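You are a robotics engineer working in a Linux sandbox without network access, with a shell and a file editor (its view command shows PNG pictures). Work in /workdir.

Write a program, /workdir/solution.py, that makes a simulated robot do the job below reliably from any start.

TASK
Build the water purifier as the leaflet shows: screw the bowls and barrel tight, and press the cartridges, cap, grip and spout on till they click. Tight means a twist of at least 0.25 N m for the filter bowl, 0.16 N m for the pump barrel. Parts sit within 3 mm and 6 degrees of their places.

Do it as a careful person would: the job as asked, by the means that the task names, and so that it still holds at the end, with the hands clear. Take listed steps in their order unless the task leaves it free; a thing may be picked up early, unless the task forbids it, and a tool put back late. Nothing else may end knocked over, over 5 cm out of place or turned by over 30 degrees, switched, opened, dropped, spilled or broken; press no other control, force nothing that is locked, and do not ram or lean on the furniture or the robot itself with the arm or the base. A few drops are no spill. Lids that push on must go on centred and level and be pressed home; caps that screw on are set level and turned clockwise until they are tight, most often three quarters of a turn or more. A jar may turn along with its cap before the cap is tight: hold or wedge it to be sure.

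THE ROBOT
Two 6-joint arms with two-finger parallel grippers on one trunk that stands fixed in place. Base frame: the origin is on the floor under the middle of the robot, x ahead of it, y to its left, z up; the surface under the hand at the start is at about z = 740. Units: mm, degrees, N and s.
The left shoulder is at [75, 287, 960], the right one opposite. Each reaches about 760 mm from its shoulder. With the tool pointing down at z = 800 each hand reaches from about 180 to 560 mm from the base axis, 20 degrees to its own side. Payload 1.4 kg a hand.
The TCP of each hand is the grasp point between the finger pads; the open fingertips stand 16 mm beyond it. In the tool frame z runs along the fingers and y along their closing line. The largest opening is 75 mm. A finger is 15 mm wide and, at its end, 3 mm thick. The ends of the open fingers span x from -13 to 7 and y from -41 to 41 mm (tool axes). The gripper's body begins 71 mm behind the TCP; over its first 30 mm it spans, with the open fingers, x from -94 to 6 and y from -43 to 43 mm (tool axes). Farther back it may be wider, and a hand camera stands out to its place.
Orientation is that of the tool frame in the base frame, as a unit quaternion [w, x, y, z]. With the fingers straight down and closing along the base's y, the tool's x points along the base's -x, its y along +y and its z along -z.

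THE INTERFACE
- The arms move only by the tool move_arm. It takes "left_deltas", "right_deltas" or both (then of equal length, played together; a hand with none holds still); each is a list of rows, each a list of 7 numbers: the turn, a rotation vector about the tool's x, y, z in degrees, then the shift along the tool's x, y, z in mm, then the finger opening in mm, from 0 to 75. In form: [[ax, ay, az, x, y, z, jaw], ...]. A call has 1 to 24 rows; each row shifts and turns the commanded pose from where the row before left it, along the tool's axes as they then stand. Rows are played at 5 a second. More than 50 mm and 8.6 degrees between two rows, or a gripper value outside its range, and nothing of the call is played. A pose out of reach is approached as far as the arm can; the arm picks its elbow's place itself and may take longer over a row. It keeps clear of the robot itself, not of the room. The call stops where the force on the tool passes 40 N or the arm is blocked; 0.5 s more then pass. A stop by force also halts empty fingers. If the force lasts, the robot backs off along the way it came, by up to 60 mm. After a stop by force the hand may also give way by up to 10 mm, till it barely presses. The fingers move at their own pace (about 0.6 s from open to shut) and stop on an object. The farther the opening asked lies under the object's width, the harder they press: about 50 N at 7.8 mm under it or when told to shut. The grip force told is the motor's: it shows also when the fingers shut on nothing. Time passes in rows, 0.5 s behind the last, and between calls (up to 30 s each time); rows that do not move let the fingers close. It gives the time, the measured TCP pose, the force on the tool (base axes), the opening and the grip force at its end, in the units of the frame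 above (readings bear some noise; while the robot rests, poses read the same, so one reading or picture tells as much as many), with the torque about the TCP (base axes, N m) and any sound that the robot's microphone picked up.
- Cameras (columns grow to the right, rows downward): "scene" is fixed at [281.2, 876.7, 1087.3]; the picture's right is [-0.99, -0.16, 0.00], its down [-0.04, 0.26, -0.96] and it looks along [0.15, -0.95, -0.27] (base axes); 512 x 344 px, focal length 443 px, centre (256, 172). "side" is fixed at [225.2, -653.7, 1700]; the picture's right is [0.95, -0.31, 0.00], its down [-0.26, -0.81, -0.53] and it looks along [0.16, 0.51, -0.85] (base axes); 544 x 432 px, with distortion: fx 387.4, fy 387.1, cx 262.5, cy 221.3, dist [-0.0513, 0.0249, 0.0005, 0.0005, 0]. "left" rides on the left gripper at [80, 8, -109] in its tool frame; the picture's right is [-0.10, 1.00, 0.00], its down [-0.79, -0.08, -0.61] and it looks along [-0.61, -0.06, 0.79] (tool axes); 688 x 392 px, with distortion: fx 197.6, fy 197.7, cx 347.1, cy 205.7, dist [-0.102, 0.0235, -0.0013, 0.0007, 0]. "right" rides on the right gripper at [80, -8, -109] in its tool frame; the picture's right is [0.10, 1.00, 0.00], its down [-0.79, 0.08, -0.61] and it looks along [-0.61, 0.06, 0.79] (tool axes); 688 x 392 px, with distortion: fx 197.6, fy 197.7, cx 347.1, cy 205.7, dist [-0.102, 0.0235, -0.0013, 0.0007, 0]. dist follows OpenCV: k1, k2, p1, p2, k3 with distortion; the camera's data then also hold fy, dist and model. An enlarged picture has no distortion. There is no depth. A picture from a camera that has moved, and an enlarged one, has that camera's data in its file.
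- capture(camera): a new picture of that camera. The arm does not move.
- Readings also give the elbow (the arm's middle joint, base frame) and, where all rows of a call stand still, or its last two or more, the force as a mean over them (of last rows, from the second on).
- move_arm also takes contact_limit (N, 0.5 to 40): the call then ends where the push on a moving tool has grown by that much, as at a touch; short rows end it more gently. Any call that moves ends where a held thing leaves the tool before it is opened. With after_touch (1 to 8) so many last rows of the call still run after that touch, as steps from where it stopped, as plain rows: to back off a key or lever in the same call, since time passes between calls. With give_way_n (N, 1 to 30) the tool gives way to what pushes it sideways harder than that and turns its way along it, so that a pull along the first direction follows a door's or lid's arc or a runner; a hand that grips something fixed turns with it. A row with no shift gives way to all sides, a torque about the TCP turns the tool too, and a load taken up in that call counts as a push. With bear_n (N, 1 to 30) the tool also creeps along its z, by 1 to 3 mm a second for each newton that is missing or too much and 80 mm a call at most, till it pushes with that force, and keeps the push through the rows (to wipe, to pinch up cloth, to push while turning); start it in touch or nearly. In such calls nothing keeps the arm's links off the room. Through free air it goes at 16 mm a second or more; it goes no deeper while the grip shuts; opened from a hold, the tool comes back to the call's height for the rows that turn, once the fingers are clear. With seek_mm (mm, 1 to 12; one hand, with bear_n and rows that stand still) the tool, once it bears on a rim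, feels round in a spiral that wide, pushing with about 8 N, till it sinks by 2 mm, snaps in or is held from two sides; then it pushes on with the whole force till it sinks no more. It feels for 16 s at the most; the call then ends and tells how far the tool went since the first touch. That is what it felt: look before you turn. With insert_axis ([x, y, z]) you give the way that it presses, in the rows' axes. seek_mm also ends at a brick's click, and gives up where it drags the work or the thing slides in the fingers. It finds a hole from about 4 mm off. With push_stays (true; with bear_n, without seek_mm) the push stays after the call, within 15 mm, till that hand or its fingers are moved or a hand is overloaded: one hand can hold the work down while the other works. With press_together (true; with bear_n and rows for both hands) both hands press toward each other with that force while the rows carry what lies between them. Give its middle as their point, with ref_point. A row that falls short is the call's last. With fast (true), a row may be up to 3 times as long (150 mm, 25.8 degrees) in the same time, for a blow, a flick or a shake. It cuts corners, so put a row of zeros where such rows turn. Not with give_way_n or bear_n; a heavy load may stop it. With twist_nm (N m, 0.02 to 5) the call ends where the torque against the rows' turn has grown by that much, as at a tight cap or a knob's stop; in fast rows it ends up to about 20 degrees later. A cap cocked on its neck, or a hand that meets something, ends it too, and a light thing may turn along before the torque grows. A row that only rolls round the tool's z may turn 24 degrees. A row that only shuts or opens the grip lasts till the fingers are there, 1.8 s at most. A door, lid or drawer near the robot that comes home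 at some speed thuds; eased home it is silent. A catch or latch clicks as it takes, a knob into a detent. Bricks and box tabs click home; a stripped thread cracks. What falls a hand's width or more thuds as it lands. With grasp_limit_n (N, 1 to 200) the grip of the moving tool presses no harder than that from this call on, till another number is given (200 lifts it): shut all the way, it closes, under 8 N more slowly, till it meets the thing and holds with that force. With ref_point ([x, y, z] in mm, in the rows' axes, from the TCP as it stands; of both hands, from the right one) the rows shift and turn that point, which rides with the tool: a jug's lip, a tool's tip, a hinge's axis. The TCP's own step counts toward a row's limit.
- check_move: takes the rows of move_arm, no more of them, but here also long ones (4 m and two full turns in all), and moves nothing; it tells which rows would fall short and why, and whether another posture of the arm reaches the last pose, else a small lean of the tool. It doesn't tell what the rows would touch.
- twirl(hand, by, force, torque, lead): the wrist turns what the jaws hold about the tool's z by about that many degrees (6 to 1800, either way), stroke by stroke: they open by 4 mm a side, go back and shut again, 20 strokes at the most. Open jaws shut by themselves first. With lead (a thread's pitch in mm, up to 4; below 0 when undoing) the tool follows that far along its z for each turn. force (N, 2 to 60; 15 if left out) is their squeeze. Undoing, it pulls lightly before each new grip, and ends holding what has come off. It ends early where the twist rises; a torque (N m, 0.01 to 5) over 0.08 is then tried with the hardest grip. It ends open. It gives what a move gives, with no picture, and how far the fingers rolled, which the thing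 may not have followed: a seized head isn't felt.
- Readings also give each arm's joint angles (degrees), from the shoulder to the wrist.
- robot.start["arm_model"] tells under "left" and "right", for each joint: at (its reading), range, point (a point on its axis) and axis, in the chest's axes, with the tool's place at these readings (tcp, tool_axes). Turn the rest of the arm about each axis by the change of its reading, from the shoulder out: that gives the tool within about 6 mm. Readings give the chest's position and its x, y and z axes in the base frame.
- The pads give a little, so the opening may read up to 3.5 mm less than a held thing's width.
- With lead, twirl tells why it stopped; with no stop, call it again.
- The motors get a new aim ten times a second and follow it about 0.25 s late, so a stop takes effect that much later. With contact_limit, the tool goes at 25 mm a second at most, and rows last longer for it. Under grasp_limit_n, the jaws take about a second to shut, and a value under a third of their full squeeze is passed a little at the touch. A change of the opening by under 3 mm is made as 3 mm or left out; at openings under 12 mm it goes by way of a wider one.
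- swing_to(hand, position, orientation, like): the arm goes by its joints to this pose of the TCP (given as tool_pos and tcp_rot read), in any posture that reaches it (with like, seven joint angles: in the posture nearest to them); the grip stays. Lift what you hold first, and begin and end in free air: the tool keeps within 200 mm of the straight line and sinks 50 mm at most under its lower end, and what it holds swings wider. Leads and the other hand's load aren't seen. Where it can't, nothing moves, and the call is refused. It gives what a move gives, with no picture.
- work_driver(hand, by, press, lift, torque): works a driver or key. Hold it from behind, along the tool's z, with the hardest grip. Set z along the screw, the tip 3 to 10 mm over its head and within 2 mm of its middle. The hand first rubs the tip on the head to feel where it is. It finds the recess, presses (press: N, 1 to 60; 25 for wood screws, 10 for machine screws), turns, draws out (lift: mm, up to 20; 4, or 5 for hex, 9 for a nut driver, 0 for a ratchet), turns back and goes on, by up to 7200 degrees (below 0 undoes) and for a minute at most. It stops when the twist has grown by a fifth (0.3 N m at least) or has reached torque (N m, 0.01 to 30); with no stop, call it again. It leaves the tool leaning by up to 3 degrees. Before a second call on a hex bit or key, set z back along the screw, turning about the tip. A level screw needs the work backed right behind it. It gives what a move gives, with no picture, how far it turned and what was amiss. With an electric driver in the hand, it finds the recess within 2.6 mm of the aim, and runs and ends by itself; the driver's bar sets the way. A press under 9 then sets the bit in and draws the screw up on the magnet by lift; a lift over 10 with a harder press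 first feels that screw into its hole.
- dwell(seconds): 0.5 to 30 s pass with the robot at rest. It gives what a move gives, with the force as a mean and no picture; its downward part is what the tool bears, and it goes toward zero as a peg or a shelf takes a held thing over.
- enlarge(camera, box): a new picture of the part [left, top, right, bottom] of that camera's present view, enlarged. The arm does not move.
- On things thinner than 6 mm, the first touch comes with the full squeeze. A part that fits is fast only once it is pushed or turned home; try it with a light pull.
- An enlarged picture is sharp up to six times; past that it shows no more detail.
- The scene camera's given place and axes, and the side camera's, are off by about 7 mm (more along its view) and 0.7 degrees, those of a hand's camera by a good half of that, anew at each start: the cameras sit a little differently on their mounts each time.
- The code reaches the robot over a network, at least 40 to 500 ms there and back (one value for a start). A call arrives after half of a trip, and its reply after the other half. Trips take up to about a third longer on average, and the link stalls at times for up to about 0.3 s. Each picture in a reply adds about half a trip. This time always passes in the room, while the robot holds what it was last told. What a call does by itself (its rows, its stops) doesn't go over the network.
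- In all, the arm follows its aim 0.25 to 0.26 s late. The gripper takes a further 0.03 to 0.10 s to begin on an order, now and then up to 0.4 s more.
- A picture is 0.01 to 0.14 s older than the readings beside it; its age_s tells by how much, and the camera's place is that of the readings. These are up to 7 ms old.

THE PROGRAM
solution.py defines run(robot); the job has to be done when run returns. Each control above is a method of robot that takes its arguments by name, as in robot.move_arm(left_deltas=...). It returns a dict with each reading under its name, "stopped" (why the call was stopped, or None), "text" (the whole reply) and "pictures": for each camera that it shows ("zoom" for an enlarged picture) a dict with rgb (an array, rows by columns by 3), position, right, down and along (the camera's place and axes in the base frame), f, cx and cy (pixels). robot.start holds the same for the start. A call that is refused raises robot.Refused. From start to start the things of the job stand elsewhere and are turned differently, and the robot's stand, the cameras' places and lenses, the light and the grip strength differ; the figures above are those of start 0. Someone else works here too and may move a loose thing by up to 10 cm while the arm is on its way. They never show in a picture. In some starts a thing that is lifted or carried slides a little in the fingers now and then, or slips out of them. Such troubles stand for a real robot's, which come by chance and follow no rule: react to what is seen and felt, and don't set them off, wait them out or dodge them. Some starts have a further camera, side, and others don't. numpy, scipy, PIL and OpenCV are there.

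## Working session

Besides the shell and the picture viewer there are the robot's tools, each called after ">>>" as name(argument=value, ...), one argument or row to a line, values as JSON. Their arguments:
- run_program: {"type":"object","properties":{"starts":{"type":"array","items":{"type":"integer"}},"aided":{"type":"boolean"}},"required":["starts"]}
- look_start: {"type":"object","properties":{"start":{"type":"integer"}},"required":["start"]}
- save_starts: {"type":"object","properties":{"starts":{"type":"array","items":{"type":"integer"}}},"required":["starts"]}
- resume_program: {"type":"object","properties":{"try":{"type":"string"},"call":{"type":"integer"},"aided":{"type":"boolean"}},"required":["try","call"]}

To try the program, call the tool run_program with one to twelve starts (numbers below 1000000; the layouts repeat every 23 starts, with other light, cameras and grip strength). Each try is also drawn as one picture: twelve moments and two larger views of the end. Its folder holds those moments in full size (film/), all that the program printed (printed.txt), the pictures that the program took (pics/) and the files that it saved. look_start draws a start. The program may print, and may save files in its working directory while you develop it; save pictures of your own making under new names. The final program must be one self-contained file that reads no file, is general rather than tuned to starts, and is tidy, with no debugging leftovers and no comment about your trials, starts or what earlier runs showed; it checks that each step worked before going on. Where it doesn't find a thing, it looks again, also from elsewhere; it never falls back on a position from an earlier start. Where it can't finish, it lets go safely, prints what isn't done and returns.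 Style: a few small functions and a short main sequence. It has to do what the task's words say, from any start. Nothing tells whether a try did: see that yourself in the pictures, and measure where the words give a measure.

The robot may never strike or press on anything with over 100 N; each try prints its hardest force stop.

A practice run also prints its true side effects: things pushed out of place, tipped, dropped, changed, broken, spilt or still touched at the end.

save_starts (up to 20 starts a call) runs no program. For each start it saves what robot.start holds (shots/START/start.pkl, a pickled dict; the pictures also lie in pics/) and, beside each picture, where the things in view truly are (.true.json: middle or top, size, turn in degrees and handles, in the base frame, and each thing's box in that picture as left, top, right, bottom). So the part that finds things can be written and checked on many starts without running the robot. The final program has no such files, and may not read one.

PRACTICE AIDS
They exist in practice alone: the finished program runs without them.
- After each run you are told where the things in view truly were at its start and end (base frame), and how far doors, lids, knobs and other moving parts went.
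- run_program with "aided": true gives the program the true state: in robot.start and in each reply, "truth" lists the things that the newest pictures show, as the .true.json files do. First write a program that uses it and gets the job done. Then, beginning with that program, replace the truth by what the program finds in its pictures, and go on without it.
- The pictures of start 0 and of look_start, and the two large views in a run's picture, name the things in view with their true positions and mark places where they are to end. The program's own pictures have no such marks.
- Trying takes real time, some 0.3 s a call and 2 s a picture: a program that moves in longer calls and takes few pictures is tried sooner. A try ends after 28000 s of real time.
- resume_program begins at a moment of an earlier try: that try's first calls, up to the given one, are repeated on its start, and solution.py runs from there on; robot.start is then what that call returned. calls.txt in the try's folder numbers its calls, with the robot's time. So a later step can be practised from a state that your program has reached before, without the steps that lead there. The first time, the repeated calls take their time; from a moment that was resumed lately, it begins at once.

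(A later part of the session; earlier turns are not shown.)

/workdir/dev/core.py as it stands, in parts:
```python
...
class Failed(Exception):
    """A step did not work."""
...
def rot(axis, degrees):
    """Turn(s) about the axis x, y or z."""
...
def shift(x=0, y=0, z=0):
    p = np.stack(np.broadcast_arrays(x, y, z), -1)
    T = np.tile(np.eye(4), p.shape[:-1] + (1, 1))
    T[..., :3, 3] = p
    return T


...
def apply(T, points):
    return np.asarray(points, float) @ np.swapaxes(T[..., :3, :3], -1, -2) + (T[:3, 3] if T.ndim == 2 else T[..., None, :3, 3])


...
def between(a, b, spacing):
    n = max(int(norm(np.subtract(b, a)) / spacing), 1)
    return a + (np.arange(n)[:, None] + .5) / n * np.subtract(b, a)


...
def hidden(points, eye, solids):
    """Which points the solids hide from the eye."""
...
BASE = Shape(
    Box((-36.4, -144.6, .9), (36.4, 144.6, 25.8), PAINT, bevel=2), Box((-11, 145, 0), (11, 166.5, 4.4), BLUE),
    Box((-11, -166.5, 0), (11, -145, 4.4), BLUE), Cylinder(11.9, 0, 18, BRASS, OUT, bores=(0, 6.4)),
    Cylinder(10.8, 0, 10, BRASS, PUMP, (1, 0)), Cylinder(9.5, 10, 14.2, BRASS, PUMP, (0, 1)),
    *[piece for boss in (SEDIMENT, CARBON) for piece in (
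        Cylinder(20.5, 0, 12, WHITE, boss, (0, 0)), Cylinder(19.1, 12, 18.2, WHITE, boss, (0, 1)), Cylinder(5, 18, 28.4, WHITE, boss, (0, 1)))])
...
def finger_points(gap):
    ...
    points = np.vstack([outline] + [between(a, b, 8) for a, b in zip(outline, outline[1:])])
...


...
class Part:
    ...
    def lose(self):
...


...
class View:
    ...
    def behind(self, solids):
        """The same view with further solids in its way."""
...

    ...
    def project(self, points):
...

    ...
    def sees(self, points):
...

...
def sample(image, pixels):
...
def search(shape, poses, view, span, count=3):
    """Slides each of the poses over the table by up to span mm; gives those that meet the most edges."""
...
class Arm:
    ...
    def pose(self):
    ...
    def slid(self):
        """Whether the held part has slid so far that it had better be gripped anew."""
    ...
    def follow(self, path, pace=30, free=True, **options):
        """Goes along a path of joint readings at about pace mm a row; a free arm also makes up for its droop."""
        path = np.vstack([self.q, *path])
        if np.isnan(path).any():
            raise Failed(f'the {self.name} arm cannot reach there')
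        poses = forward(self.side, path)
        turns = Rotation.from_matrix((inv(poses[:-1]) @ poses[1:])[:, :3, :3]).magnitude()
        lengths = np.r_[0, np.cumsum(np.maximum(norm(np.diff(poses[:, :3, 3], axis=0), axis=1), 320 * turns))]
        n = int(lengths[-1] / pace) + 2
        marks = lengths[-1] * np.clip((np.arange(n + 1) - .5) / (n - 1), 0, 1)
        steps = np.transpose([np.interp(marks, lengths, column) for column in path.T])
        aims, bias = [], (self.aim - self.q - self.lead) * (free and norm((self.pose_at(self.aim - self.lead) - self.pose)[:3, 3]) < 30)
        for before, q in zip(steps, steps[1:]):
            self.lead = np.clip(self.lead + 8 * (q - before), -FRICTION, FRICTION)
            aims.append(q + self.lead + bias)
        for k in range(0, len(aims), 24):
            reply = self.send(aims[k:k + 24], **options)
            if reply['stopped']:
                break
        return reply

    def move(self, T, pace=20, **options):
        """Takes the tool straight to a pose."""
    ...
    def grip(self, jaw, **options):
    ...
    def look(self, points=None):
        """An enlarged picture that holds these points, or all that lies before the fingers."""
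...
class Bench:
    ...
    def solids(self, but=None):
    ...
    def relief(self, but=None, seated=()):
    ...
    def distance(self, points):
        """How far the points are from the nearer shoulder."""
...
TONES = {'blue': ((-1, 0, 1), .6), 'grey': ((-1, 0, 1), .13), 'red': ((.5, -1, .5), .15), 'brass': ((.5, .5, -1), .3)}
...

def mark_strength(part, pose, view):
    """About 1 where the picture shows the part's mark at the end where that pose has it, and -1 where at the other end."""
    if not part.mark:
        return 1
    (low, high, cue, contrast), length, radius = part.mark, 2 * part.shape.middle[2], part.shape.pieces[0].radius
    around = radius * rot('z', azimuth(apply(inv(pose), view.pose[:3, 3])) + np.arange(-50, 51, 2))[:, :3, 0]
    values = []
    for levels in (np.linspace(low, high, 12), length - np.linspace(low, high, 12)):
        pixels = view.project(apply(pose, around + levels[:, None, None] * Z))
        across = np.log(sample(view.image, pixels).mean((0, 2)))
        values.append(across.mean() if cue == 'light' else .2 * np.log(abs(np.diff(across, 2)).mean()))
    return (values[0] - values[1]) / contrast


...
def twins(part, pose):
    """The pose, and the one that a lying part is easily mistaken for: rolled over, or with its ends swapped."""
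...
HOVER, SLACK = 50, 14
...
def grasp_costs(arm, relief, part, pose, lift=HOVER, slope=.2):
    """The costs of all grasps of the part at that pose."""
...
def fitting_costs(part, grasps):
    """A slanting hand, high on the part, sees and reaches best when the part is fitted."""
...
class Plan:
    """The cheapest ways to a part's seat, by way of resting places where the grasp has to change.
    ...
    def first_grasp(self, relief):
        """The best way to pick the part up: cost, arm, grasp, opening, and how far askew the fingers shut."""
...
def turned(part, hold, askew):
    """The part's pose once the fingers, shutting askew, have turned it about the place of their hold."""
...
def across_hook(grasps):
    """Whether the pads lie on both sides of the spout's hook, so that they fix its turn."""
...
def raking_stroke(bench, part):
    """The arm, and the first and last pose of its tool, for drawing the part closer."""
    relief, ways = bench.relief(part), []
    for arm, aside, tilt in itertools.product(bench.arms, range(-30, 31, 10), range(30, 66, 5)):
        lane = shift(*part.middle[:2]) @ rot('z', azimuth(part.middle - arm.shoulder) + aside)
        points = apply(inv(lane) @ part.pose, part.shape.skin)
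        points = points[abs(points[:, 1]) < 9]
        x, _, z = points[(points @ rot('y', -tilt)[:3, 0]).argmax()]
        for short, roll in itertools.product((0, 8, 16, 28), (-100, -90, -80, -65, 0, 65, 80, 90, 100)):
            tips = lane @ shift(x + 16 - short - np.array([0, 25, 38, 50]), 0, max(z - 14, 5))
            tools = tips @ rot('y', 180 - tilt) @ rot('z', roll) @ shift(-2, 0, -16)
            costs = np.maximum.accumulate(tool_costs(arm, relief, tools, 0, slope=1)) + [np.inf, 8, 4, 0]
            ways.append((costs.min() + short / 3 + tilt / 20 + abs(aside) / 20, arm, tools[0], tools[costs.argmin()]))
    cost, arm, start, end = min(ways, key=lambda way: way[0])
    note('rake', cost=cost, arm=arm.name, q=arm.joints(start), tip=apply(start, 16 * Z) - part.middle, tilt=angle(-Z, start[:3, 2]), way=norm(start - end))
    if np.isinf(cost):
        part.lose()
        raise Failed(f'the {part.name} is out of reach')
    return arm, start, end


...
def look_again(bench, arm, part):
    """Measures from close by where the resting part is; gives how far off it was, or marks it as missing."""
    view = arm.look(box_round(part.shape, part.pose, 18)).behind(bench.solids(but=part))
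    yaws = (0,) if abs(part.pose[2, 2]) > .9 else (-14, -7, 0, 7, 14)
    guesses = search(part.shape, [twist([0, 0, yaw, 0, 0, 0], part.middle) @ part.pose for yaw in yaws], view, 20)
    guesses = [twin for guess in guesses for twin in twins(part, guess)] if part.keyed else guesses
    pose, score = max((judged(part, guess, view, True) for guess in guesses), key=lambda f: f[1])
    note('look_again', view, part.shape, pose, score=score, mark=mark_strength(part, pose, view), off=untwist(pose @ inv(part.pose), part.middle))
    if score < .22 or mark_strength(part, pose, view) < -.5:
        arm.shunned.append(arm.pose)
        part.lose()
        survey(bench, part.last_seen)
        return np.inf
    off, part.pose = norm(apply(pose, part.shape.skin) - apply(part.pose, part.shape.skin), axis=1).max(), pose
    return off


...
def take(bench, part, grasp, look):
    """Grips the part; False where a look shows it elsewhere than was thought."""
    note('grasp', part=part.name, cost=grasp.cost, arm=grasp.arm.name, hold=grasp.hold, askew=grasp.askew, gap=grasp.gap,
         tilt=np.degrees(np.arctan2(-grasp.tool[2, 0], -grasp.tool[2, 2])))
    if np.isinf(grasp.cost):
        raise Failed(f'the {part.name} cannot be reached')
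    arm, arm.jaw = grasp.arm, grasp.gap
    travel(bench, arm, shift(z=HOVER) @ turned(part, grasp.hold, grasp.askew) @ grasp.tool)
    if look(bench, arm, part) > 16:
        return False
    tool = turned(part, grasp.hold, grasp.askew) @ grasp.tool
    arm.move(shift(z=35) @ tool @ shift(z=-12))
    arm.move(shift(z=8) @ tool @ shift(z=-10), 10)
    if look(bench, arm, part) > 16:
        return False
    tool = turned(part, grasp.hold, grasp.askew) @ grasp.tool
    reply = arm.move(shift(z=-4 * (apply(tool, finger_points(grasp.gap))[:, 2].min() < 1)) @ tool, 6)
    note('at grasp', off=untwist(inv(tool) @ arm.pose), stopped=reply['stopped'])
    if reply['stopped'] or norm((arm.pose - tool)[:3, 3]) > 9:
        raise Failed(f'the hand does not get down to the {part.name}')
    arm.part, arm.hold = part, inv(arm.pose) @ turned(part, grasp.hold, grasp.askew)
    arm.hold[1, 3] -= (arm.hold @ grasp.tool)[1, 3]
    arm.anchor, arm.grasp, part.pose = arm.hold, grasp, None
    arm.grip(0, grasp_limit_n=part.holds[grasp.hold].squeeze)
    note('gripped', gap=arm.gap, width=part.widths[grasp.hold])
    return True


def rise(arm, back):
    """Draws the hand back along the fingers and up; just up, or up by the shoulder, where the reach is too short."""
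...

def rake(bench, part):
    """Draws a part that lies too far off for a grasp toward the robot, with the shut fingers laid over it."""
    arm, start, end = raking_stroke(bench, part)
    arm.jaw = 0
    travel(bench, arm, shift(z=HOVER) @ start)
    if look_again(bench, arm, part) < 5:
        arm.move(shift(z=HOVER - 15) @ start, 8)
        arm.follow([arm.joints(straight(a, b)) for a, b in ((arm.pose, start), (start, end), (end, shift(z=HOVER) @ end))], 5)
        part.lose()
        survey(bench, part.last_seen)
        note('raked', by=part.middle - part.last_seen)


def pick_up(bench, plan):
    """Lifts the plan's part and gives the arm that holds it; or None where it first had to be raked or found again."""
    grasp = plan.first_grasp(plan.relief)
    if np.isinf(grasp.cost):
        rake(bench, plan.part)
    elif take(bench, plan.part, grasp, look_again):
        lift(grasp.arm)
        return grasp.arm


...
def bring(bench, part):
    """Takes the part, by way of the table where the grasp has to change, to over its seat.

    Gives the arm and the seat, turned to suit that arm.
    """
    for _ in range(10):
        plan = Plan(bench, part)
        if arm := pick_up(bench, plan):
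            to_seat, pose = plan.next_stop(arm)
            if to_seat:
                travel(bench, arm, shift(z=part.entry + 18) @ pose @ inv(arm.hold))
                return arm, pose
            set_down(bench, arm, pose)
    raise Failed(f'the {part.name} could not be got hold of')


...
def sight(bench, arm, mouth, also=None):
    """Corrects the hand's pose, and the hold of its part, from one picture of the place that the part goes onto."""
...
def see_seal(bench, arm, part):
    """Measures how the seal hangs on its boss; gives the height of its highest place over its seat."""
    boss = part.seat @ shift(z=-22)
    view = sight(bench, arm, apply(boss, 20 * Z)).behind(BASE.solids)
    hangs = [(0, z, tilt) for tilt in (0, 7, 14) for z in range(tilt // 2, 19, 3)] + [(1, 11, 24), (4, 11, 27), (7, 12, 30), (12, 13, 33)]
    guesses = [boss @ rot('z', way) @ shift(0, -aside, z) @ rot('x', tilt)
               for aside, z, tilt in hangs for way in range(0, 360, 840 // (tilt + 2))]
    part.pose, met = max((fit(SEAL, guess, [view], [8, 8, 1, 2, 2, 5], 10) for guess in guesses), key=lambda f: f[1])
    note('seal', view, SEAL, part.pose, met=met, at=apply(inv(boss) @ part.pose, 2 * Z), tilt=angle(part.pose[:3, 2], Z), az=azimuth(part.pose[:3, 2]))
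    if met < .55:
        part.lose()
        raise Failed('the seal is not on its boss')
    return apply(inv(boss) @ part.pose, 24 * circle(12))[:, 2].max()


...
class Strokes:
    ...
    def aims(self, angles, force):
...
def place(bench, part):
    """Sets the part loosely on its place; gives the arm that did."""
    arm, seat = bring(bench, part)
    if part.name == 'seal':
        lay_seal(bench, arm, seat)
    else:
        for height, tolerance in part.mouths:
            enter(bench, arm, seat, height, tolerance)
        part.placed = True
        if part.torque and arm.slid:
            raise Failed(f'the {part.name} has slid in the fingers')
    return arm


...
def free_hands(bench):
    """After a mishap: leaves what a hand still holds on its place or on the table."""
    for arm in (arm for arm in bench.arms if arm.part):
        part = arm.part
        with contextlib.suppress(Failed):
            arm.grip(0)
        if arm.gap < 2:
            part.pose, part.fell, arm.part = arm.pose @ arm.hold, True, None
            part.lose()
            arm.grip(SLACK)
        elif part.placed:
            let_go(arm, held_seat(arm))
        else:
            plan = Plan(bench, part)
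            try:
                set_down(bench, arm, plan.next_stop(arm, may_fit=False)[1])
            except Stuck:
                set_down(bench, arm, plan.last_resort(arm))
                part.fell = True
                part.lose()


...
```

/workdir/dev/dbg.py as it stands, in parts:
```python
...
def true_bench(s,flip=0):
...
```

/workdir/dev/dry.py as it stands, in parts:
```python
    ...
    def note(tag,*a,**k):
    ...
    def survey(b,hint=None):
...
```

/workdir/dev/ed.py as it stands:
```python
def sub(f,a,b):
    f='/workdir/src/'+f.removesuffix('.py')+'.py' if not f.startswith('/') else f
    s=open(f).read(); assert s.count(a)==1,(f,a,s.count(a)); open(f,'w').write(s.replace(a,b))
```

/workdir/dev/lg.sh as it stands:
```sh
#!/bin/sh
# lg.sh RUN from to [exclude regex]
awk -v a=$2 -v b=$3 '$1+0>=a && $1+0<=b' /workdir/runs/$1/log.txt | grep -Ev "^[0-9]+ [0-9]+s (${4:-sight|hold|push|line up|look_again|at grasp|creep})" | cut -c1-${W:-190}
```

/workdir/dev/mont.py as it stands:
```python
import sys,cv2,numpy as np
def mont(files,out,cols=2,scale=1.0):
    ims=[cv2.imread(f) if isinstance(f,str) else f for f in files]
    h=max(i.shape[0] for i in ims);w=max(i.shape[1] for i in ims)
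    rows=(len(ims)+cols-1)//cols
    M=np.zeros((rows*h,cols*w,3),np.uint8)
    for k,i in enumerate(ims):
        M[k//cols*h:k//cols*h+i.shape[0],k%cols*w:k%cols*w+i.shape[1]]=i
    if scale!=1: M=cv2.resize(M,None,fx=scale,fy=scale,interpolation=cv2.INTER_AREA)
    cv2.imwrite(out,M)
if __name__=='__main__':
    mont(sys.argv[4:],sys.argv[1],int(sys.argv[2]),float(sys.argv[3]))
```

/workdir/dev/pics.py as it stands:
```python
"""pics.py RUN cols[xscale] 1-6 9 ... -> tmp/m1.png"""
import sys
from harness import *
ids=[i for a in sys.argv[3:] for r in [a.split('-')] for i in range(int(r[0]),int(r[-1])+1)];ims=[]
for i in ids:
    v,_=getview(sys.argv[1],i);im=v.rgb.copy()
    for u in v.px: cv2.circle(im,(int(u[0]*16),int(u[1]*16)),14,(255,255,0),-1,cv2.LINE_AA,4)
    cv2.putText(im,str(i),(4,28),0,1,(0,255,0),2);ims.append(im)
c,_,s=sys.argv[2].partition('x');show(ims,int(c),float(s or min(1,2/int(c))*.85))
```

View /workdir/tmp/m1.png

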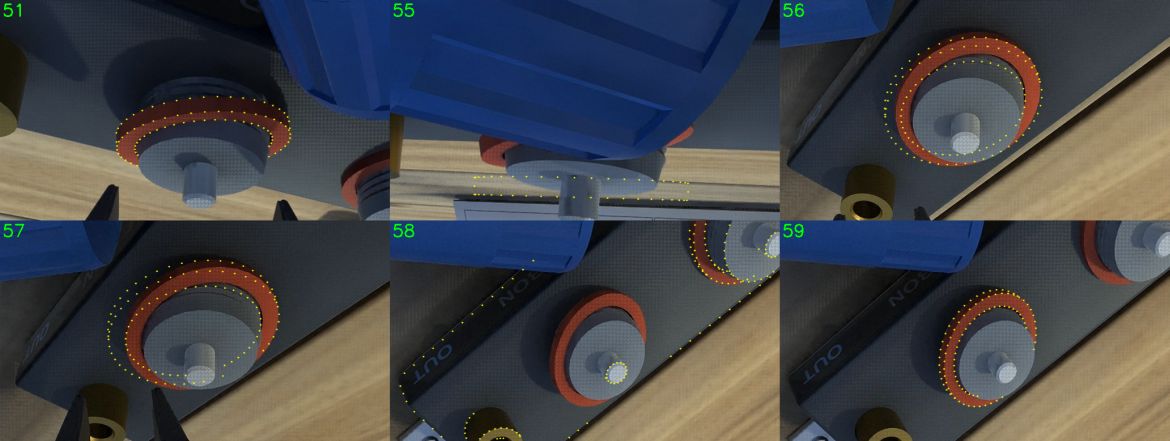

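```bash
cd /workdir; grep -n "===" runs/051_start56/log.txt | tail -4; n=$(grep "=== piston" runs/051_start56/log.txt | cut -d' ' -f1); W=150 sh dev/lg.sh 051_start56 $n 9999 'sight|hold|push|look_again|creep|line up|at grasp' | head -70
```

```text
324:564 1016s === bowl 
400:720 1334s === barrel 
486:922 1714s === piston 
656:1158 2110s === cap 
922 1714s placed #155 met=0.75 off=[-0.2 -0.3 6.6 -0.1 0.1 1.0]
922 1714s checkpoint done6 
922 1714s === piston 
922 1714s grasp part=piston cost=7.84 arm=left hold=0 askew=0 gap=21.80 tilt=35.00
929 1724s gripped gap=6.80 width=7.80
932 1728s DROP at=[45.8 224.6 151.9] tilt=0.79
935 1732s ! stopped=None sound=['taken']
935 1732s FELL n=pump piston c=[59.4 220.0 88.0] yaw=-93.00 tilt=0
936 1734s RETRY why=the piston slipped out of the fingers
967 1794s grasp part=piston cost=7.84 arm=left hold=0 askew=0 gap=21.80 tilt=35.00
975 1809s gripped gap=6.10 width=7.80
995 1839s entered off=[0.5 0.2 0.1 -1.3 0.3 68.7] mouth=86
1002 1853s placed #169 met=0.09 off=[-0.0 0.0 -9.1 0.0 0.0 4.0]
1002 1853s RETRY why=the piston is not on its place
1004 1855s placed #171 met=0.08 off=[-0.0 0.0 0.0 0.0 0.0 0.1]
1007 1864s placed #173 met=0.11 off=[-0.0 -0.0 -0.0 0.0 -0.0 0.6]
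1037 1920s grasp part=piston cost=18.18 arm=left hold=2 askew=0 gap=21.80 tilt=-75.00
1045 1937s gripped gap=6.80 width=7.80
1053 1956s set down off=[0.5 0.0 0.2 -1.5 2.6 5.4]
1055 1959s grasp part=piston cost=7.56 arm=right hold=0 askew=0 gap=21.80 tilt=35.00
1064 1978s gripped gap=6.80 width=7.80
1074 1992s entered off=[0.4 -0.3 0.4 1.8 0.2 89.0] mouth=86
1083 2004s entered off=[0.2 -0.1 0.2 -0.5 -1.0 85.1] mouth=86
1092 2017s entered off=[0.1 0.0 0.1 0.7 0.3 86.4] mouth=86
1099 2026s entered off=[0.3 -0.3 0.1 -0.8 -1.1 86.4] mouth=86
1106 2035s entered off=[-0.0 -0.2 0.2 -0.1 -0.3 86.0] mouth=86
1113 2044s entered off=[0.3 -0.1 -0.0 -2.4 -1.7 84.9] mouth=86
1120 2054s entered off=[-0.1 -0.1 -0.1 2.5 1.0 88.6] mouth=86
1127 2063s entered off=[0.1 -0.1 0.0 -1.1 -0.7 88.4] mouth=86
1127 2063s RETRY why=the piston does not go on
1133 2073s set down off=[-0.1 0.1 -0.0 -0.2 -1.2 4.0]
1135 2076s grasp part=piston cost=7.55 arm=right hold=0 askew=0 gap=21.80 tilt=35.00
1142 2088s gripped gap=6.80 width=7.80
1152 2101s entered off=[0.1 -0.3 0.6 1.0 -0.1 83.7] mouth=86
1158 2110s placed #244 met=0.75 off=[0.0 -0.2 -94.1 -0.0 0.1 -0.7]
1158 2110s checkpoint done7 
1158 2110s === cap 
1158 2110s grasp part=cap cost=9.82 arm=right hold=0 askew=0 gap=56 tilt=35.00
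1165 2121s gripped gap=40.70 width=42
1168 2126s DROP at=[-15.8 133.3 198.0] tilt=0.89
1169 2127s ! stopped=None sound=['heard: thud']
1170 2130s ! stopped=None sound=['heard: thud, thud']
1171 2130s ! stopped=None sound=['taken']
1171 2130s FELL n=barrel cap c=[-37.1 498.3 -732.2] yaw=148.00 tilt=180
1172 2131s RETRY why=the cap slipped out of the fingers
1177 2142s placed #249 met=0.18 off=[-0.0 -0.0 -0.0 0.0 -0.0 -0.8]
1180 2152s placed #251 met=0.16 off=[0.0 -0.0 -0.0 -0.0 0.1 -0.1]
1290 2348s RETRY why=not to be found: cap
1292 2354s placed #253 met=0.19 off=[-0.0 0.1 0.0 0.1 0.1 14.8]
1295 2364s placed #255 met=0.25 off=[-0.1 -0.0 -0.0 -0.1 0.2 13.8]
1406 2562s RETRY why=not to be found: cap
1408 2569s placed #257 met=0.20 off=[-0.0 -0.0 -0.0 -0.0 -0.2 12.0]
1411 2578s placed #259 met=0.16 off=[-0.1 -0.0 0.0 -0.0 0.0 0.9]
1523 2780s RETRY why=not to be found: cap
1523 2780s EXC robot);core.run(P[0]);note('END')
```

```bash
cd /workdir; W=170 sh dev/lg.sh 051_start56 975 1002 'look_again' | head -50; cd dev; python3 pics.py 051_start56 4 160-171
```

```text
975 1809s gripped gap=6.10 width=7.80
977 1811s hold #161 met=0.28 off=[0.0 -0.4 -0.0 -0.5 -0.0 0.2] slid=[0.0 -0.5 0.1 -1.4 0.0 2.1]
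981 1819s hold #162 met=0.41 off=[0.0 0.5 -0.0 0.7 -0.1 -0.3] slid=[0.1 0.4 0.1 -1.7 -0.0 2.5]
981 1819s sight #163 met=0.66 off=[0.3 0.5 0.1 -0.5 1.0 -0.5]
981 1819s line up off=[0.7 0.9 -0.1 -1.9 0.6 -3.3]
983 1824s hold #164 met=0.40 off=[0.0 -0.6 -0.0 -0.8 -0.1 0.3] slid=[0.0 -0.7 0.1 -1.4 -0.1 2.0]
983 1824s sight #165 met=0.66 off=[0.0 0.1 -0.0 0.4 -0.5 -0.5]
983 1824s line up off=[-0.6 -0.8 0.3 0.5 -0.3 -0.6]
984 1827s push F=0 left=28.75 at=[-0.9 -1.3 0.2 1.8 -0.6] read=[-1.5 2.7 -2.5]
985 1829s push F=2.50 left=24.10 at=[0.6 0.8 0.0 -7.5 5.7] read=[-5.9 4.9 -3.9]
986 1830s push F=0.36 left=27.90 at=[-0.1 -0.5 0.1 -1.1 0.9] read=[4.3 -2.7 2.4]
987 1831s push F=2.86 left=25.16 at=[0.5 0.7 -0.2 -7.3 4.5] read=[3.0 -2.0 0.2]
988 1832s push F=2.63 left=24.72 at=[0.6 0.8 -0.1 -7.6 4.6] read=[0.5 0.2 -0.3]
989 1833s push F=4.68 left=14.53 at=[1.7 2.2 -0.0 -13.8 9.4] read=[0.4 0.2 0.0]
990 1835s push F=0.00 left=8.28 at=[0.4 0.3 -0.0 -1.5 0.7] read=[4.4 -3.0 2.2]
991 1836s push F=0.00 left=6.31 at=[0.0 -0.1 0.0 -0.1 0.1] read=[7.5 -5.5 2.0]
992 1837s push F=0.53 left=1.29 at=[0.2 0.2 -0.0 -2.1 1.1] read=[3.0 -2.0 0.2]
993 1838s push F=0.00 left=-1.62 at=[0.2 -0.0 0.0 -0.9 0.1] read=[0.4 -0.2 -1.4]
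995 1839s hold #166 met=0.40 off=[-0.0 -0.0 0.0 0.0 0.1 -0.0] slid=[-0.0 -0.1 0.1 -1.6 -0.0 2.3]
995 1839s sight #167 met=0.64 off=[-0.1 0.1 -0.1 -0.1 0.0 -0.6]
995 1839s entered off=[0.5 0.2 0.1 -1.3 0.3 68.7] mouth=86
997 1846s push F=0 left=32.19 at=[3.8 5.5 -0.1 -27.1 19.9] read=[-0.8 0.9 -0.6]
998 1848s push F=0.00 left=-10.15 at=[5.5 7.9 -0.2 -42.5 30.2] read=[0.0 -0.3 0.0]
1002 1853s sight #168 met=0.64 off=[-0.5 0.1 0.1 -0.1 0.6 0.9]
1002 1853s placed #169 met=0.09 off=[-0.0 0.0 -9.1 0.0 0.0 4.0]
1002 1853s RETRY why=the piston is not on its place
```

View /workdir/tmp/m1.png

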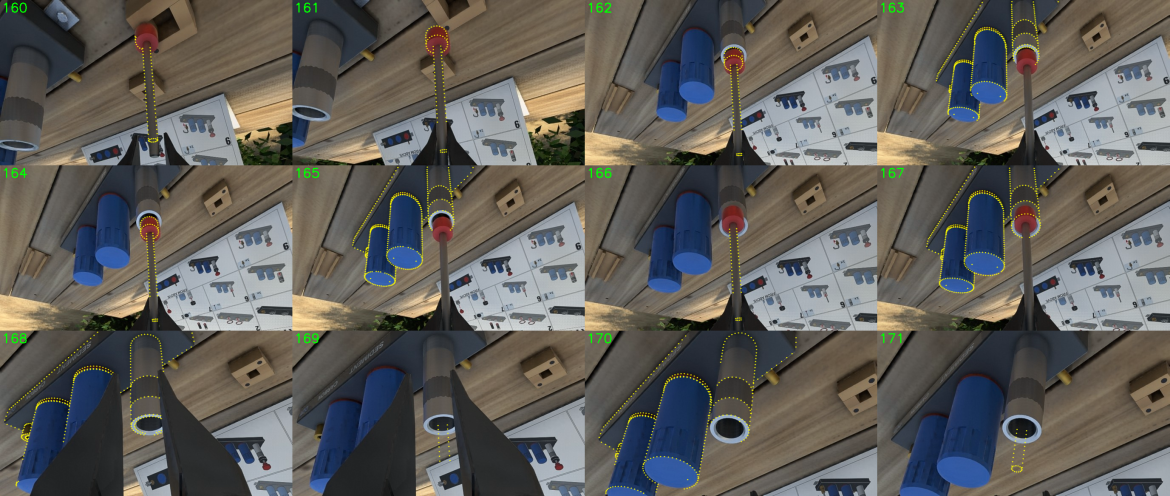

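```bash
cd /workdir; W=170 sh dev/lg.sh 051_start56 1064 1100 'look_again|sight' | head -50; cd dev; python3 pics.py 051_start56 3 186-191
```

```text
1064 1978s gripped gap=6.80 width=7.80
1066 1980s hold #180 met=0.78 off=[-0.3 0.6 0.2 1.0 1.1 -0.5] slid=[0.0 0.4 0.2 -1.1 0.5 0.0]
1069 1987s hold #181 met=0.88 off=[-0.2 0.9 0.1 1.3 1.2 -0.8] slid=[0.1 0.7 0.1 -1.3 0.7 0.0]
1069 1987s line up off=[-0.9 -0.1 -0.0 -1.6 -1.3 7.8]
1071 1990s hold #183 met=0.87 off=[-0.1 0.9 0.1 1.3 1.1 -0.8] slid=[0.1 0.8 0.1 -1.4 0.7 0.0]
1071 1990s line up off=[-0.1 -0.1 0.1 -0.5 -0.7 0.5]
1072 1991s push F=0 left=20.36 at=[0.3 -0.2 0.1 0.5 -0.0] read=[2.1 2.6 0.9]
1074 1992s hold #185 met=0.85 off=[-0.2 0.9 0.1 1.3 1.2 -0.8] slid=[0.1 0.7 0.1 -1.3 0.7 0.0]
1074 1992s entered off=[0.4 -0.3 0.4 1.8 0.2 89.0] mouth=86
1076 1996s hold #187 met=0.85 off=[-0.2 0.9 0.1 1.3 1.1 -0.8] slid=[0.1 0.7 0.1 -1.3 0.7 0.0]
1076 1996s line up off=[-0.1 0.2 0.3 0.8 1.7 2.3]
1078 1999s hold #189 met=0.86 off=[-0.2 0.9 0.1 1.4 1.1 -0.8] slid=[0.1 0.8 0.1 -1.4 0.7 0.1]
1078 1999s line up off=[0.0 0.2 -0.0 -1.7 -0.4 -0.7]
1080 2002s hold #191 met=0.87 off=[-0.2 0.9 0.1 1.3 1.2 -0.8] slid=[0.1 0.7 0.1 -1.3 0.7 0.0]
1080 2002s line up off=[0.1 0.1 0.1 0.2 -0.5 -0.2]
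1081 2003s push F=0 left=16.42 at=[0.1 0.1 0.1 -0.7 -0.5] read=[3.0 1.8 0.6]
1083 2004s hold #193 met=0.86 off=[-0.2 0.7 0.1 1.1 1.2 -0.7] slid=[0.1 0.5 0.1 -1.2 0.7 -0.1]
1083 2004s entered off=[0.2 -0.1 0.2 -0.5 -1.0 85.1] mouth=86
1085 2008s hold #195 met=0.85 off=[-0.2 0.9 0.1 1.3 1.1 -0.8] slid=[0.1 0.7 0.1 -1.3 0.7 0.0]
1085 2008s line up off=[0.0 -0.1 0.2 0.5 1.2 5.3]
1087 2011s hold #197 met=0.86 off=[-0.2 0.9 0.1 1.3 1.2 -0.8] slid=[0.1 0.7 0.1 -1.3 0.7 -0.0]
1087 2011s line up off=[-0.1 0.2 -0.0 -1.2 -1.4 -0.7]
1089 2014s hold #199 met=0.86 off=[-0.2 1.0 0.1 1.3 1.2 -0.9] slid=[0.1 0.8 0.1 -1.4 0.7 0.0]
1089 2014s line up off=[0.1 0.1 0.1 -0.0 -0.3 -1.0]
1090 2016s push F=0 left=17.11 at=[0.2 0.3 0.1 -0.8 0.3] read=[3.0 3.2 1.3]
1092 2017s hold #201 met=0.86 off=[-0.2 0.9 0.1 1.3 1.2 -0.8] slid=[0.1 0.7 0.1 -1.3 0.7 0.0]
1092 2017s entered off=[0.1 0.0 0.1 0.7 0.3 86.4] mouth=86
1094 2020s hold #203 met=0.85 off=[-0.2 0.9 0.1 1.3 1.1 -0.8] slid=[0.1 0.7 0.1 -1.3 0.7 0.1]
1094 2020s line up off=[-0.2 0.1 0.0 -0.2 1.9 5.8]
1096 2023s hold #205 met=0.86 off=[-0.2 0.9 0.1 1.3 1.2 -0.8] slid=[0.1 0.7 0.1 -1.3 0.7 0.0]
1096 2023s line up off=[0.2 -0.2 0.0 0.1 -0.5 -1.7]
1097 2025s push F=0 left=16.31 at=[0.2 -0.1 -0.0 -0.6 0.5] read=[2.5 1.5 1.5]
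1099 2026s hold #207 met=0.84 off=[-0.2 0.6 0.1 1.0 1.2 -0.7] slid=[0.1 0.5 0.1 -1.2 0.7 -0.1]
1099 2026s entered off=[0.3 -0.3 0.1 -0.8 -1.1 86.4] mouth=86
```

View /workdir/tmp/m1.png

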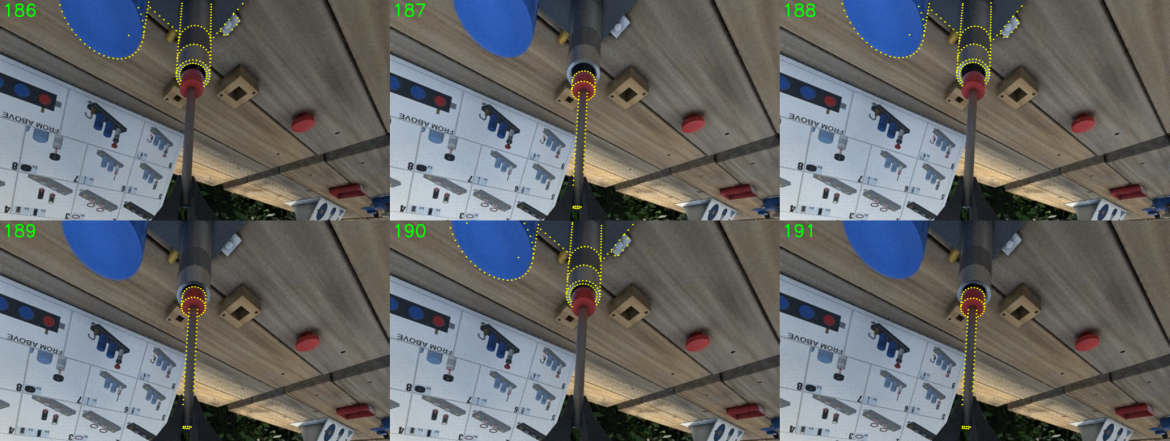

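```bash
cd /workdir; cat > dev/slips.py <<'E'
import sys,re,glob,os,numpy as np
for d in sorted(glob.glob('/workdir/runs/*_start*')):
    r=os.path.basename(d)
    if r[:3] not in sys.argv[1:] or not os.path.exists(d+'/log.txt'): continue
    n=0;out=[];drop=False;p=None;sl=0
    for l in open(d+'/log.txt'):
        w=l.split()
        if len(w)<3 or not w[0].isdigit(): continue
        if w[2]=='grasp': p=w[3][5:]
        if w[2]=='gripped': n+=1;drop=False;sl=0;c=int(w[0])
        if w[2]=='DROP': drop=True
        if 'left the tool' in l and w[2]=='!' and not drop: out.append('%d:%s OUT(+%d)'%(n,p,int(w[0])-c))
        if w[2]=='hold' and 'slid=' in l and not drop:
            s=np.array(re.search(r'slid=\[(.*?)\]',l)[1].split(),float)
            if not sl and (np.linalg.norm(s[3:])>9 or abs(s[1])>8): sl=1;out.append('%d:%s slid(%.0f°,%.0fmm,+%d)'%(n,p,s[1],np.linalg.norm(s[3:]),int(w[0])-c))
    print(r,n,' '.join(out))
E
python3 dev/slips.py 042 043 044 045 046 047 049 051 | cut -c1-200
```

```text
042_start0 17 
042_start2 1 
042_start7 8 8:bowl OUT(+18)
042_start8 18 
044_start25 3 
044_start27 20 11:bowl OUT(+1)
045_start25 0 0:None slid(-9°,12mm,+-931)
046_start25 0 
047_start25 1 1:seal slid(28°,13mm,+4) 1:seal OUT(+8)
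049_start10 20 1:bowl slid(42°,5mm,+2) 6:carbon slid(8°,12mm,+2)
049_start11 17 15:spout slid(-8°,30mm,+29)
049_start13 17 1:bowl slid(-2°,10mm,+5) 17:piston slid(-2°,12mm,+2)
049_start23 19 1:spout slid(-3°,10mm,+2) 4:sediment OUT(+3) 8:bowl OUT(+4)
049_start3 19 18:spout slid(0°,10mm,+1)
049_start30 18 10:bowl slid(13°,4mm,+2)
049_start31 19 1:sediment slid(8°,10mm,+5) 3:seal OUT(+34)
049_start35 19 1:carbon slid(1°,11mm,+2) 4:sediment slid(-8°,36mm,+2) 7:bowl OUT(+3) 11:barrel OUT(+1)
049_start37 20 
049_start48 19 10:bowl OUT(+1)
049_start5 18 
049_start50 3 3:seal OUT(+1)
051_start46 0 
051_start47 20 4:sediment slid(28°,18mm,+6)
051_start49 20 2:seal OUT(+1)
051_start51 15 1:spout slid(20°,5mm,+4)
051_start52 3 
051_start53 5 
051_start55 19 
051_start56 22 1:carbon OUT(+1) 15:barrel OUT(+138)
051_start58 0 
051_start59 1 1:bowl slid(33°,6mm,+2)
051_start60 18 2:spout slid(11°,9mm,+2)
051_start71 16 
```

```bash
cd /workdir/dev; cp -r ../src ../tmp/src_ctx10; cat > e1.py <<'E'
from ed import sub
# hook
sub('g_find','''def mark_strength(part, pose, view):
    """About 1 where the picture shows the part's mark at the end where that pose has it, and -1 where at the other end."""
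    if not part.mark:
''','''def hook_strength(pose, view):
    """1 where the picture shows steel along the hook of a spout that lies so, 0 where bare table, and a half where it is hidden."""
    points = apply(pose, between((14, 0, 85), (36, 0, 85), 2) + np.array([0, 11, -11])[:, None, None] * Z)
    seen = view.sees(points.reshape(-1, 3)).reshape(3, -1).all(0)
    cold = 2 * np.log(sample(view.image, view.project(points))) @ TONES['grey'][0]
    return np.clip(np.median((cold[0] - cold[1:].max(0))[seen]) / .25, 0, 1) if seen.sum() > 3 else .5


def mark_strength(part, pose, view):
    """About 1 where the picture shows the part's mark or hook where that pose has it, and -1 where on the other side."""
    if part.keyed and abs(pose[2, 2]) < .9:
        return np.clip(1 + 4 * np.subtract(*(hook_strength(twin, view) for twin in twins(part, pose))), -1, 1)
    if not part.mark:
''')
sub('i_hands','''    guesses = [twin for guess in guesses for twin in twins(part, guess)] if part.keyed else guesses
''','')
sub('i_hands','''        part.lose()
        survey(bench, part.last_seen)
        return np.inf
''','''        part.lose()
        return np.inf
''')
sub('i_hands','''    if look(bench, arm, part) > 16:
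        return False
    tool = turned(part, grasp.hold, grasp.askew) @ grasp.tool
    reply = arm.move(shift(z=-4 * (apply(tool, finger_points(grasp.gap))[:, 2].min() < 1)) @ tool, 6)
''','''    if look(bench, arm, part) > 16:
        rise(arm, 0)
        return False
    tool = turned(part, grasp.hold, grasp.askew) @ grasp.tool
    reply = arm.move(shift(z=-4 * (apply(tool, finger_points(grasp.gap))[:, 2].min() < 1)) @ tool, 6)
    if not reply['stopped'] and 2.5 < (arm.pose - tool)[2, 3] < 12:
        reply = arm.move(tool, 6)
''')
sub('i_hands','''        part.lose()
        survey(bench, part.last_seen)
        note('raked', by=part.middle - part.last_seen)
''','''        part.lose()
''')
sub('i_hands','''    """Lifts the plan's part and gives the arm that holds it; or None where it first had to be raked or found again."""
    grasp = plan.first_grasp(plan.relief)
    if np.isinf(grasp.cost):
        rake(bench, plan.part)
    elif take(bench, plan.part, grasp, look_again):
''','''    """Lifts the plan's part and gives the arm that holds it; or None where it had to be raked or has moved."""
    part, grasp = plan.part, plan.first_grasp(plan.relief)
    far = bench.distance(part.middle) > (540 if np.isinf(grasp.cost) else 640 if abs(grasp.askew) > 20 else np.inf)
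    if far and (stroke := raking_stroke(bench, part)):
        rake(bench, part, *stroke)
    elif take(bench, part, grasp, look_again):
''')
sub('i_hands','''def rake(bench, part):''','''def rake(bench, part, arm, start, end):''')
sub('i_hands','''    arm, start, end = raking_stroke(bench, part)
''','')
sub('h_plan','''    if np.isinf(cost):
        part.lose()
        raise Failed(f'the {part.name} is out of reach')
    return arm, start, end
''','''    return (arm, start, end) if np.isfinite(cost) else None
''')
sub('h_plan','''for drawing the part closer."""''','''for drawing the part closer; None where no arm can."""''')
sub('i_hands','''    if np.isinf(grasp.cost):
        raise Failed(f'the {part.name} cannot be reached')
''','''    if np.isinf(grasp.cost):
        part.lose()
        raise Failed(f'the {part.name} cannot be reached')
''')
sub('i_hands','''    for _ in range(10):
        plan = Plan(bench, part)
''','''    for _ in range(10):
        if part.pose is None:
            survey(bench, part.last_seen)
        plan = Plan(bench, part)
''')
sub('k_main','''    arm, seat = bring(bench, part)
''','''    arm, seat = bring(bench, part)
    part.fast = False
''')
sub('k_main','''            arm.grip(SLACK)
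''','''            arm.grip(SLACK)
            rise(arm, 0)
''')
sub('k_main','''                arm.shunned.append(arm.pose)
    raise''','''                arm.shunned.append(arm.pose)
                if not arm.part and arm.pose[2, 3] < 190:
                    rise(arm, 0)
    raise''')
sub('j_fit','''view = sight(bench, arm, apply(boss, 20 * Z)).behind(BASE.solids)''','''view = sight(bench, arm, apply(boss, 20 * Z)).behind(bench.solids(but=part))''')
sub('d_arm','''        for k in range(0, len(aims), 24):
''','''        aims[:1] = np.linspace(self.aim, aims[0], 2 + int(abs(aims[0] - self.aim).sum() / 8))[1:]
        for k in range(0, len(aims), 24):
''')
E
python3 e1.py; cat t_fall.py; cat dry.py; grep -h " rake " ../runs/049*/log.txt ../runs/051*/log.txt | wc -l; grep -h "raked" ../runs/04[3-9]*/log.txt | cut -c1-60 | head -20
```

```text
"""t_fall.py idx...: can a part be planned for from each rest/tumble at random places"""
import sys
from dbg import *
import core
core.note=lambda*a,**k:None
for i in map(int,sys.argv[1:]):
  for seed in (13,2):
    B=true_bench(seed);r=np.random.default_rng(seed);p=B.parts[i];st=B.arms[0].stand
    for o in B.parts[:i]: o.pose=o.seat
    plan=Plan(B,p);out=[]
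    for rest in p.rests+p.tumbles:
        c=[]
        while len(c)<8:
            T=shift(r.uniform(-200,150),r.uniform(-250,300))@rot('z',r.uniform(0,360))@rest;pts=apply(T,p.shape.skin)
            if plan.relief.clearance(pts*[1,1,0]+[0,0,1.9])>=1.8: p.pose=T;g=plan.first_grasp(plan.relief);c.append('%.0f/%d'%(g.cost,g.hold) if g.cost<999 else 'X%d'%B.distance(p.middle))
        print(p.name[:6],seed,'tilt%3.0f'%angle(rest[:3,2],Z),' '.join(c),flush=True)
"""dry.py SEED...: planning-only run. seed<15: true layout, else random layout"""
import sys,io,contextlib,traceback
from dbg import *
import core
def layout(seed):
    if seed<15: return true_bench(seed,seed%2)
    r=np.random.default_rng(seed);B=true_bench(int(r.integers(15)))
    loose=[p for p in B.parts if p.name not in('seal','piston')]
    for p in loose: p.pose=None
    st=B.arms[0].stand
    for p in loose:
        rel=B.relief()
        while 1:
            y=r.uniform(-460,130) if p.name[-4:] in('idge','bowl') else r.uniform(-180,470)
            T=shift(r.uniform(255+st[0],215),y)@rot('z',r.uniform(0,360))@p.rests[int(p.keyed)];pts=apply(T,p.shape.skin)
            if B.distance(pts.mean(0))<705 and abs(y-st[1])<540 and rel.clearance(pts*[1,1,0]+[0,0,9.9])>=9.8: p.pose=T;break
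    return B
def dry(seed,verbose=False):
    B=layout(seed);r=np.random.default_rng(seed);L=[];true={p:p.pose for p in B.parts}
    for p in B.parts: p.pose=twist(np.r_[0,0,r.normal(0,1.5),r.normal(0,2.5,2),0],p.middle)@p.pose
    def note(tag,*a,**k):
        if verbose: print(tag,{a:np.round(b,1) if not isinstance(b,(str,type(None))) else b for a,b in k.items()})
        if tag=='way' and k['room']<15: L.append('w%d'%k['room'])
        if tag=='gripped': L.append('g')
        if tag=='rake': L.append('r');note.way=k['way']
        if tag=='RETRY': L.append('[%s @%s]'%(k['why'][4:],'>'.join(f.name for f in traceback.extract_tb(sys.exc_info()[2])[2:])))
    def send(a,aims,**o):
        a.aim=aims[-1];a.q=aims[-1]-a.lead+r.normal(0,.1,6);a.aim=a.q+a.lead
        a.gap=a.jaw if not a.part else a.part.widths[norm(a.part.spots[:,:3,3]-inv(a.hold)[:3,3],axis=1).argmin()]
        a.torque=np.array([0,0,float(r.random()<.15)]);return dict(stopped=None,text='')
    def push(a,T,point,most,rise=0):
        if a.part:
            p=a.part;z=(T@a.hold)[2,3]
            floor=z+4 if most==1 else p.seat[2,3]+(0 if most>20 or p.name=='piston' else 4)
            T=shift(z=max(floor-z,0))@T;p.fast|=most>20
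        a.lead=a.lead*0;a.lean(a.joints(T))
    def look_again(b,a,p):
        off=norm(apply(true[p],p.shape.skin)-apply(p.pose,p.shape.skin),axis=1).max();p.pose=true[p];return off
    def measure_hold(a,view=None):
        if r.random()<(.12 if view is None else 0) and a.part.name!='seal':
            a.hold=twist(np.r_[0,r.normal(0,8),0,r.uniform(0,15)*unit(a.pose[2,:3]*[-1,0,-1])])@a.hold;L.append('~')
    def survey(b,hint=None):
        for p in b.missing():
            if L[-1]=='r':
                a=min(b.arms,key=lambda a:norm((a.pose-true[p])[:3,3]));true[p]=shift(*unit((a.shoulder-true[p][:3,3])*[1,1,0])*max(note.way-12,10))@true[p]
            if min(abs(true[p][2,2]-x[2,2]) for x in p.rests)>.02 or p.keyed and abs(true[p][2,0])>.2: true[p]=shift(*true[p][:2,3])@rot('z',r.uniform(0,360))@p.rests[0]
            p.pose=true[p]
    _let=LET
    def let_go(a,pose): true[a.part]=twist(np.r_[0,0,0,r.normal(0,2,2)*(not a.part.placed),0])@pose;_let(a,pose)
    def see_seal(b,a,p):
        h=15*(r.random()<.6);p.pose=p.seat@shift(z=-22+h*.6)@rot('z',r.uniform(0,360))@rot('x',h);return h
    core.__dict__.update(note=note,look_again=look_again,measure_hold=measure_hold,survey=survey,let_go=let_go,see_seal=see_seal,sight=lambda*a:None,see_placed=lambda*a:0)
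    Arm.send,Arm.push=send,push
    Strokes.aims=lambda s,angles,f:list(s.arm.joints(s.tools(angles)));Strokes.resists=lambda*a:True
    for a in B.arms: a.q=a.aim=parking(a)*1.;a.offset=r.normal(0,1.5,6)
    t=time.time();ok='OK'
    try:
      with contextlib.redirect_stdout(sys.stdout if verbose else io.StringIO()):
        for step,p in itertools.product((fetch,install),B.parts):
            n=len(L)
            if verbose: print('===',step.__name__,p.name)
            try: persist(step,B,p)
            finally:
                if len(L)>n: L.insert(n,' '+(p.name[:3].upper() if step is install else p.name[:3])+':')
        for a in B.arms: travel(B,a,a.pose_at(parking(a)))
    except Failed as f: ok='FAIL'
    except Exception: ok='EXC '+traceback.format_exc()[-400:]
    print(seed,ok,'%ds'%(time.time()-t),''.join(k if n==1 or len(k)<3 and 0 else k+'*%d'%n for k,g in itertools.groupby(L) for n in [len(list(g))]),flush=True);return B
LET=core.let_go
if __name__=='__main__':
    for s in sys.argv[1:]: dry(int(s.strip('v')),'v' in s)
265
114 232s raked by=[-40.8 29.1 -1.7]
101 206s raked by=[-57.1 -5.6 1.1]
129 262s raked by=[-39.4 -21.0 -1.8]
1185 2170s raked by=[-17.1 18.7 4.1]
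1195 2193s raked by=[-28.4 9.2 0.7]
1224 2250s raked by=[-10.5 16.6 1.1]
1259 2323s raked by=[-3.4 13.3 1.9]
1289 2386s raked by=[7.5 7.3 0.8]
1320 2451s raked by=[7.6 6.3 1.1]
1351 2516s raked by=[8.9 5.6 0.9]
1382 2581s raked by=[9.3 6.0 1.0]
1413 2647s raked by=[7.5 6.7 1.1]
1444 2713s raked by=[7.5 6.0 1.2]
1475 2779s raked by=[7.8 6.5 1.1]
1532 2894s raked by=[8.1 6.7 1.2]
1563 2960s raked by=[6.8 6.6 1.3]
1594 3025s raked by=[8.1 6.6 1.2]
1625 3091s raked by=[6.3 5.8 1.1]
1656 3157s raked by=[6.8 6.1 1.2]
1687 3223s raked by=[6.5 6.2 1.3]
```

```bash
cd /workdir/dev; cat > t_spin.py <<'E'
from dbg import *
import core
for seed in (0,1,3,4,7,11,13):
    B=true_bench(seed);p=B.parts[-1]
    for o in B.parts[:-1]: o.pose=o.seat
    rel=B.relief(p);out=[];out2=[]
    for spin in range(-180,181,15):
        c=np.array([grasp_costs(a,rel,p,p.seat@rot('z',spin)) for a in B.arms])+fitting_costs(p,p.grasps)
        h=np.where(across_hook(p.grasps),c,np.inf)
        out.append('%3.0f'%min(h.min(),99));out2.append('%3.0f'%min(c.min(),99))
    print(seed,B.arms[0].stand[:2]);print(' '.join(out));print(' '.join(out2))
print(' '.join('%3d'%abs(s) for s in range(-180,181,15)))
E
python3 t_spin.py; grep -h swivel ../runs/04[2-9]*/log.txt ../runs/051*/log.txt | awk '{print $4}' | tr '\n' ' '
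```

```text
0 [-512.   30.]
  3   3   5   6   6   5   4   3   3   3   3   3   3   3   5   6   6   5   4   3   3   3   3   3   3
  3   3   4   5   6   4   4   3   3   3   3   3   3   3   5   6   6   4   3   3   3   3   3   3   3
1 [-512.  -70.]
  3   3  99  99   9   5   4   3   3   3   3   3   3   3   6   7   7   5   4   3   3   3   3   3   3
  3   3   6   7   6   4   4   3   3   3   3   3   3   3   6   6   6   4   3   3   3   3   3   3   3
3 [-512. -170.]
  4   4   5   9   6   5   4   3   3   3   3   3   4   4   5   7   6   5   4   3   3   3   3   3   4
  3   4   4   6   6   4   4   3   3   3   3   3   4   4   5   6   6   4   3   3   3   3   3   3   3
4 [-512.  -70.]
  3   3  99  99   9   5   4   3   3   3   3   3   3   3   6   7   7   5   4   3   3   3   3   3   3
  3   3   6   7   6   4   4   3   3   3   3   3   3   3   6   6   6   4   3   3   3   3   3   3   3
7 [-512.   30.]
  3   3   5   6   6   5   4   3   3   3   3   3   3   3   5   6   6   5   4   3   3   3   3   3   3
  3   3   4   5   6   4   4   3   3   3   3   3   3   3   5   6   6   4   3   3   3   3   3   3   3
11 [-512.  130.]
  3   4   5   6   6   5   4   3   3   3   3   3   3   4   5   6   6   5   4   3   3   3   3   3   3
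  3   3   4   5   5   4   4   3   3   3   3   3   3   4   5   6   6   4   3   3   3   3   3   3   3
13 [-512.  130.]
  3   4   5   6   6   5   4   3   3   3   3   3   3   4   5   6   6   5   4   3   3   3   3   3   3
  3   3   4   5   5   4   4   3   3   3   3   3   3   4   5   6   6   4   3   3   3   3   3   3   3
180 165 150 135 120 105  90  75  60  45  30  15   0  15  30  45  60  75  90 105 120 135 150 165 180
turn=85.24 turn=0.10 turn=86.24 turn=-0.14 turn=74.49 turn=-0.02 turn=106.04 turn=-0.21 turn=106.11 turn=0.54 turn=84.84 turn=-0.48 turn=135.96 turn=35.55 turn=29.22 turn=26.26 turn=22.96 turn=0.29 turn=104.88 turn=0.56 turn=82.88 turn=-0.81 turn=79.22 turn=-0.38 turn=81.56 turn=0.10 turn=88.60 turn=0.33 turn=97.55 turn=-0.32 
```

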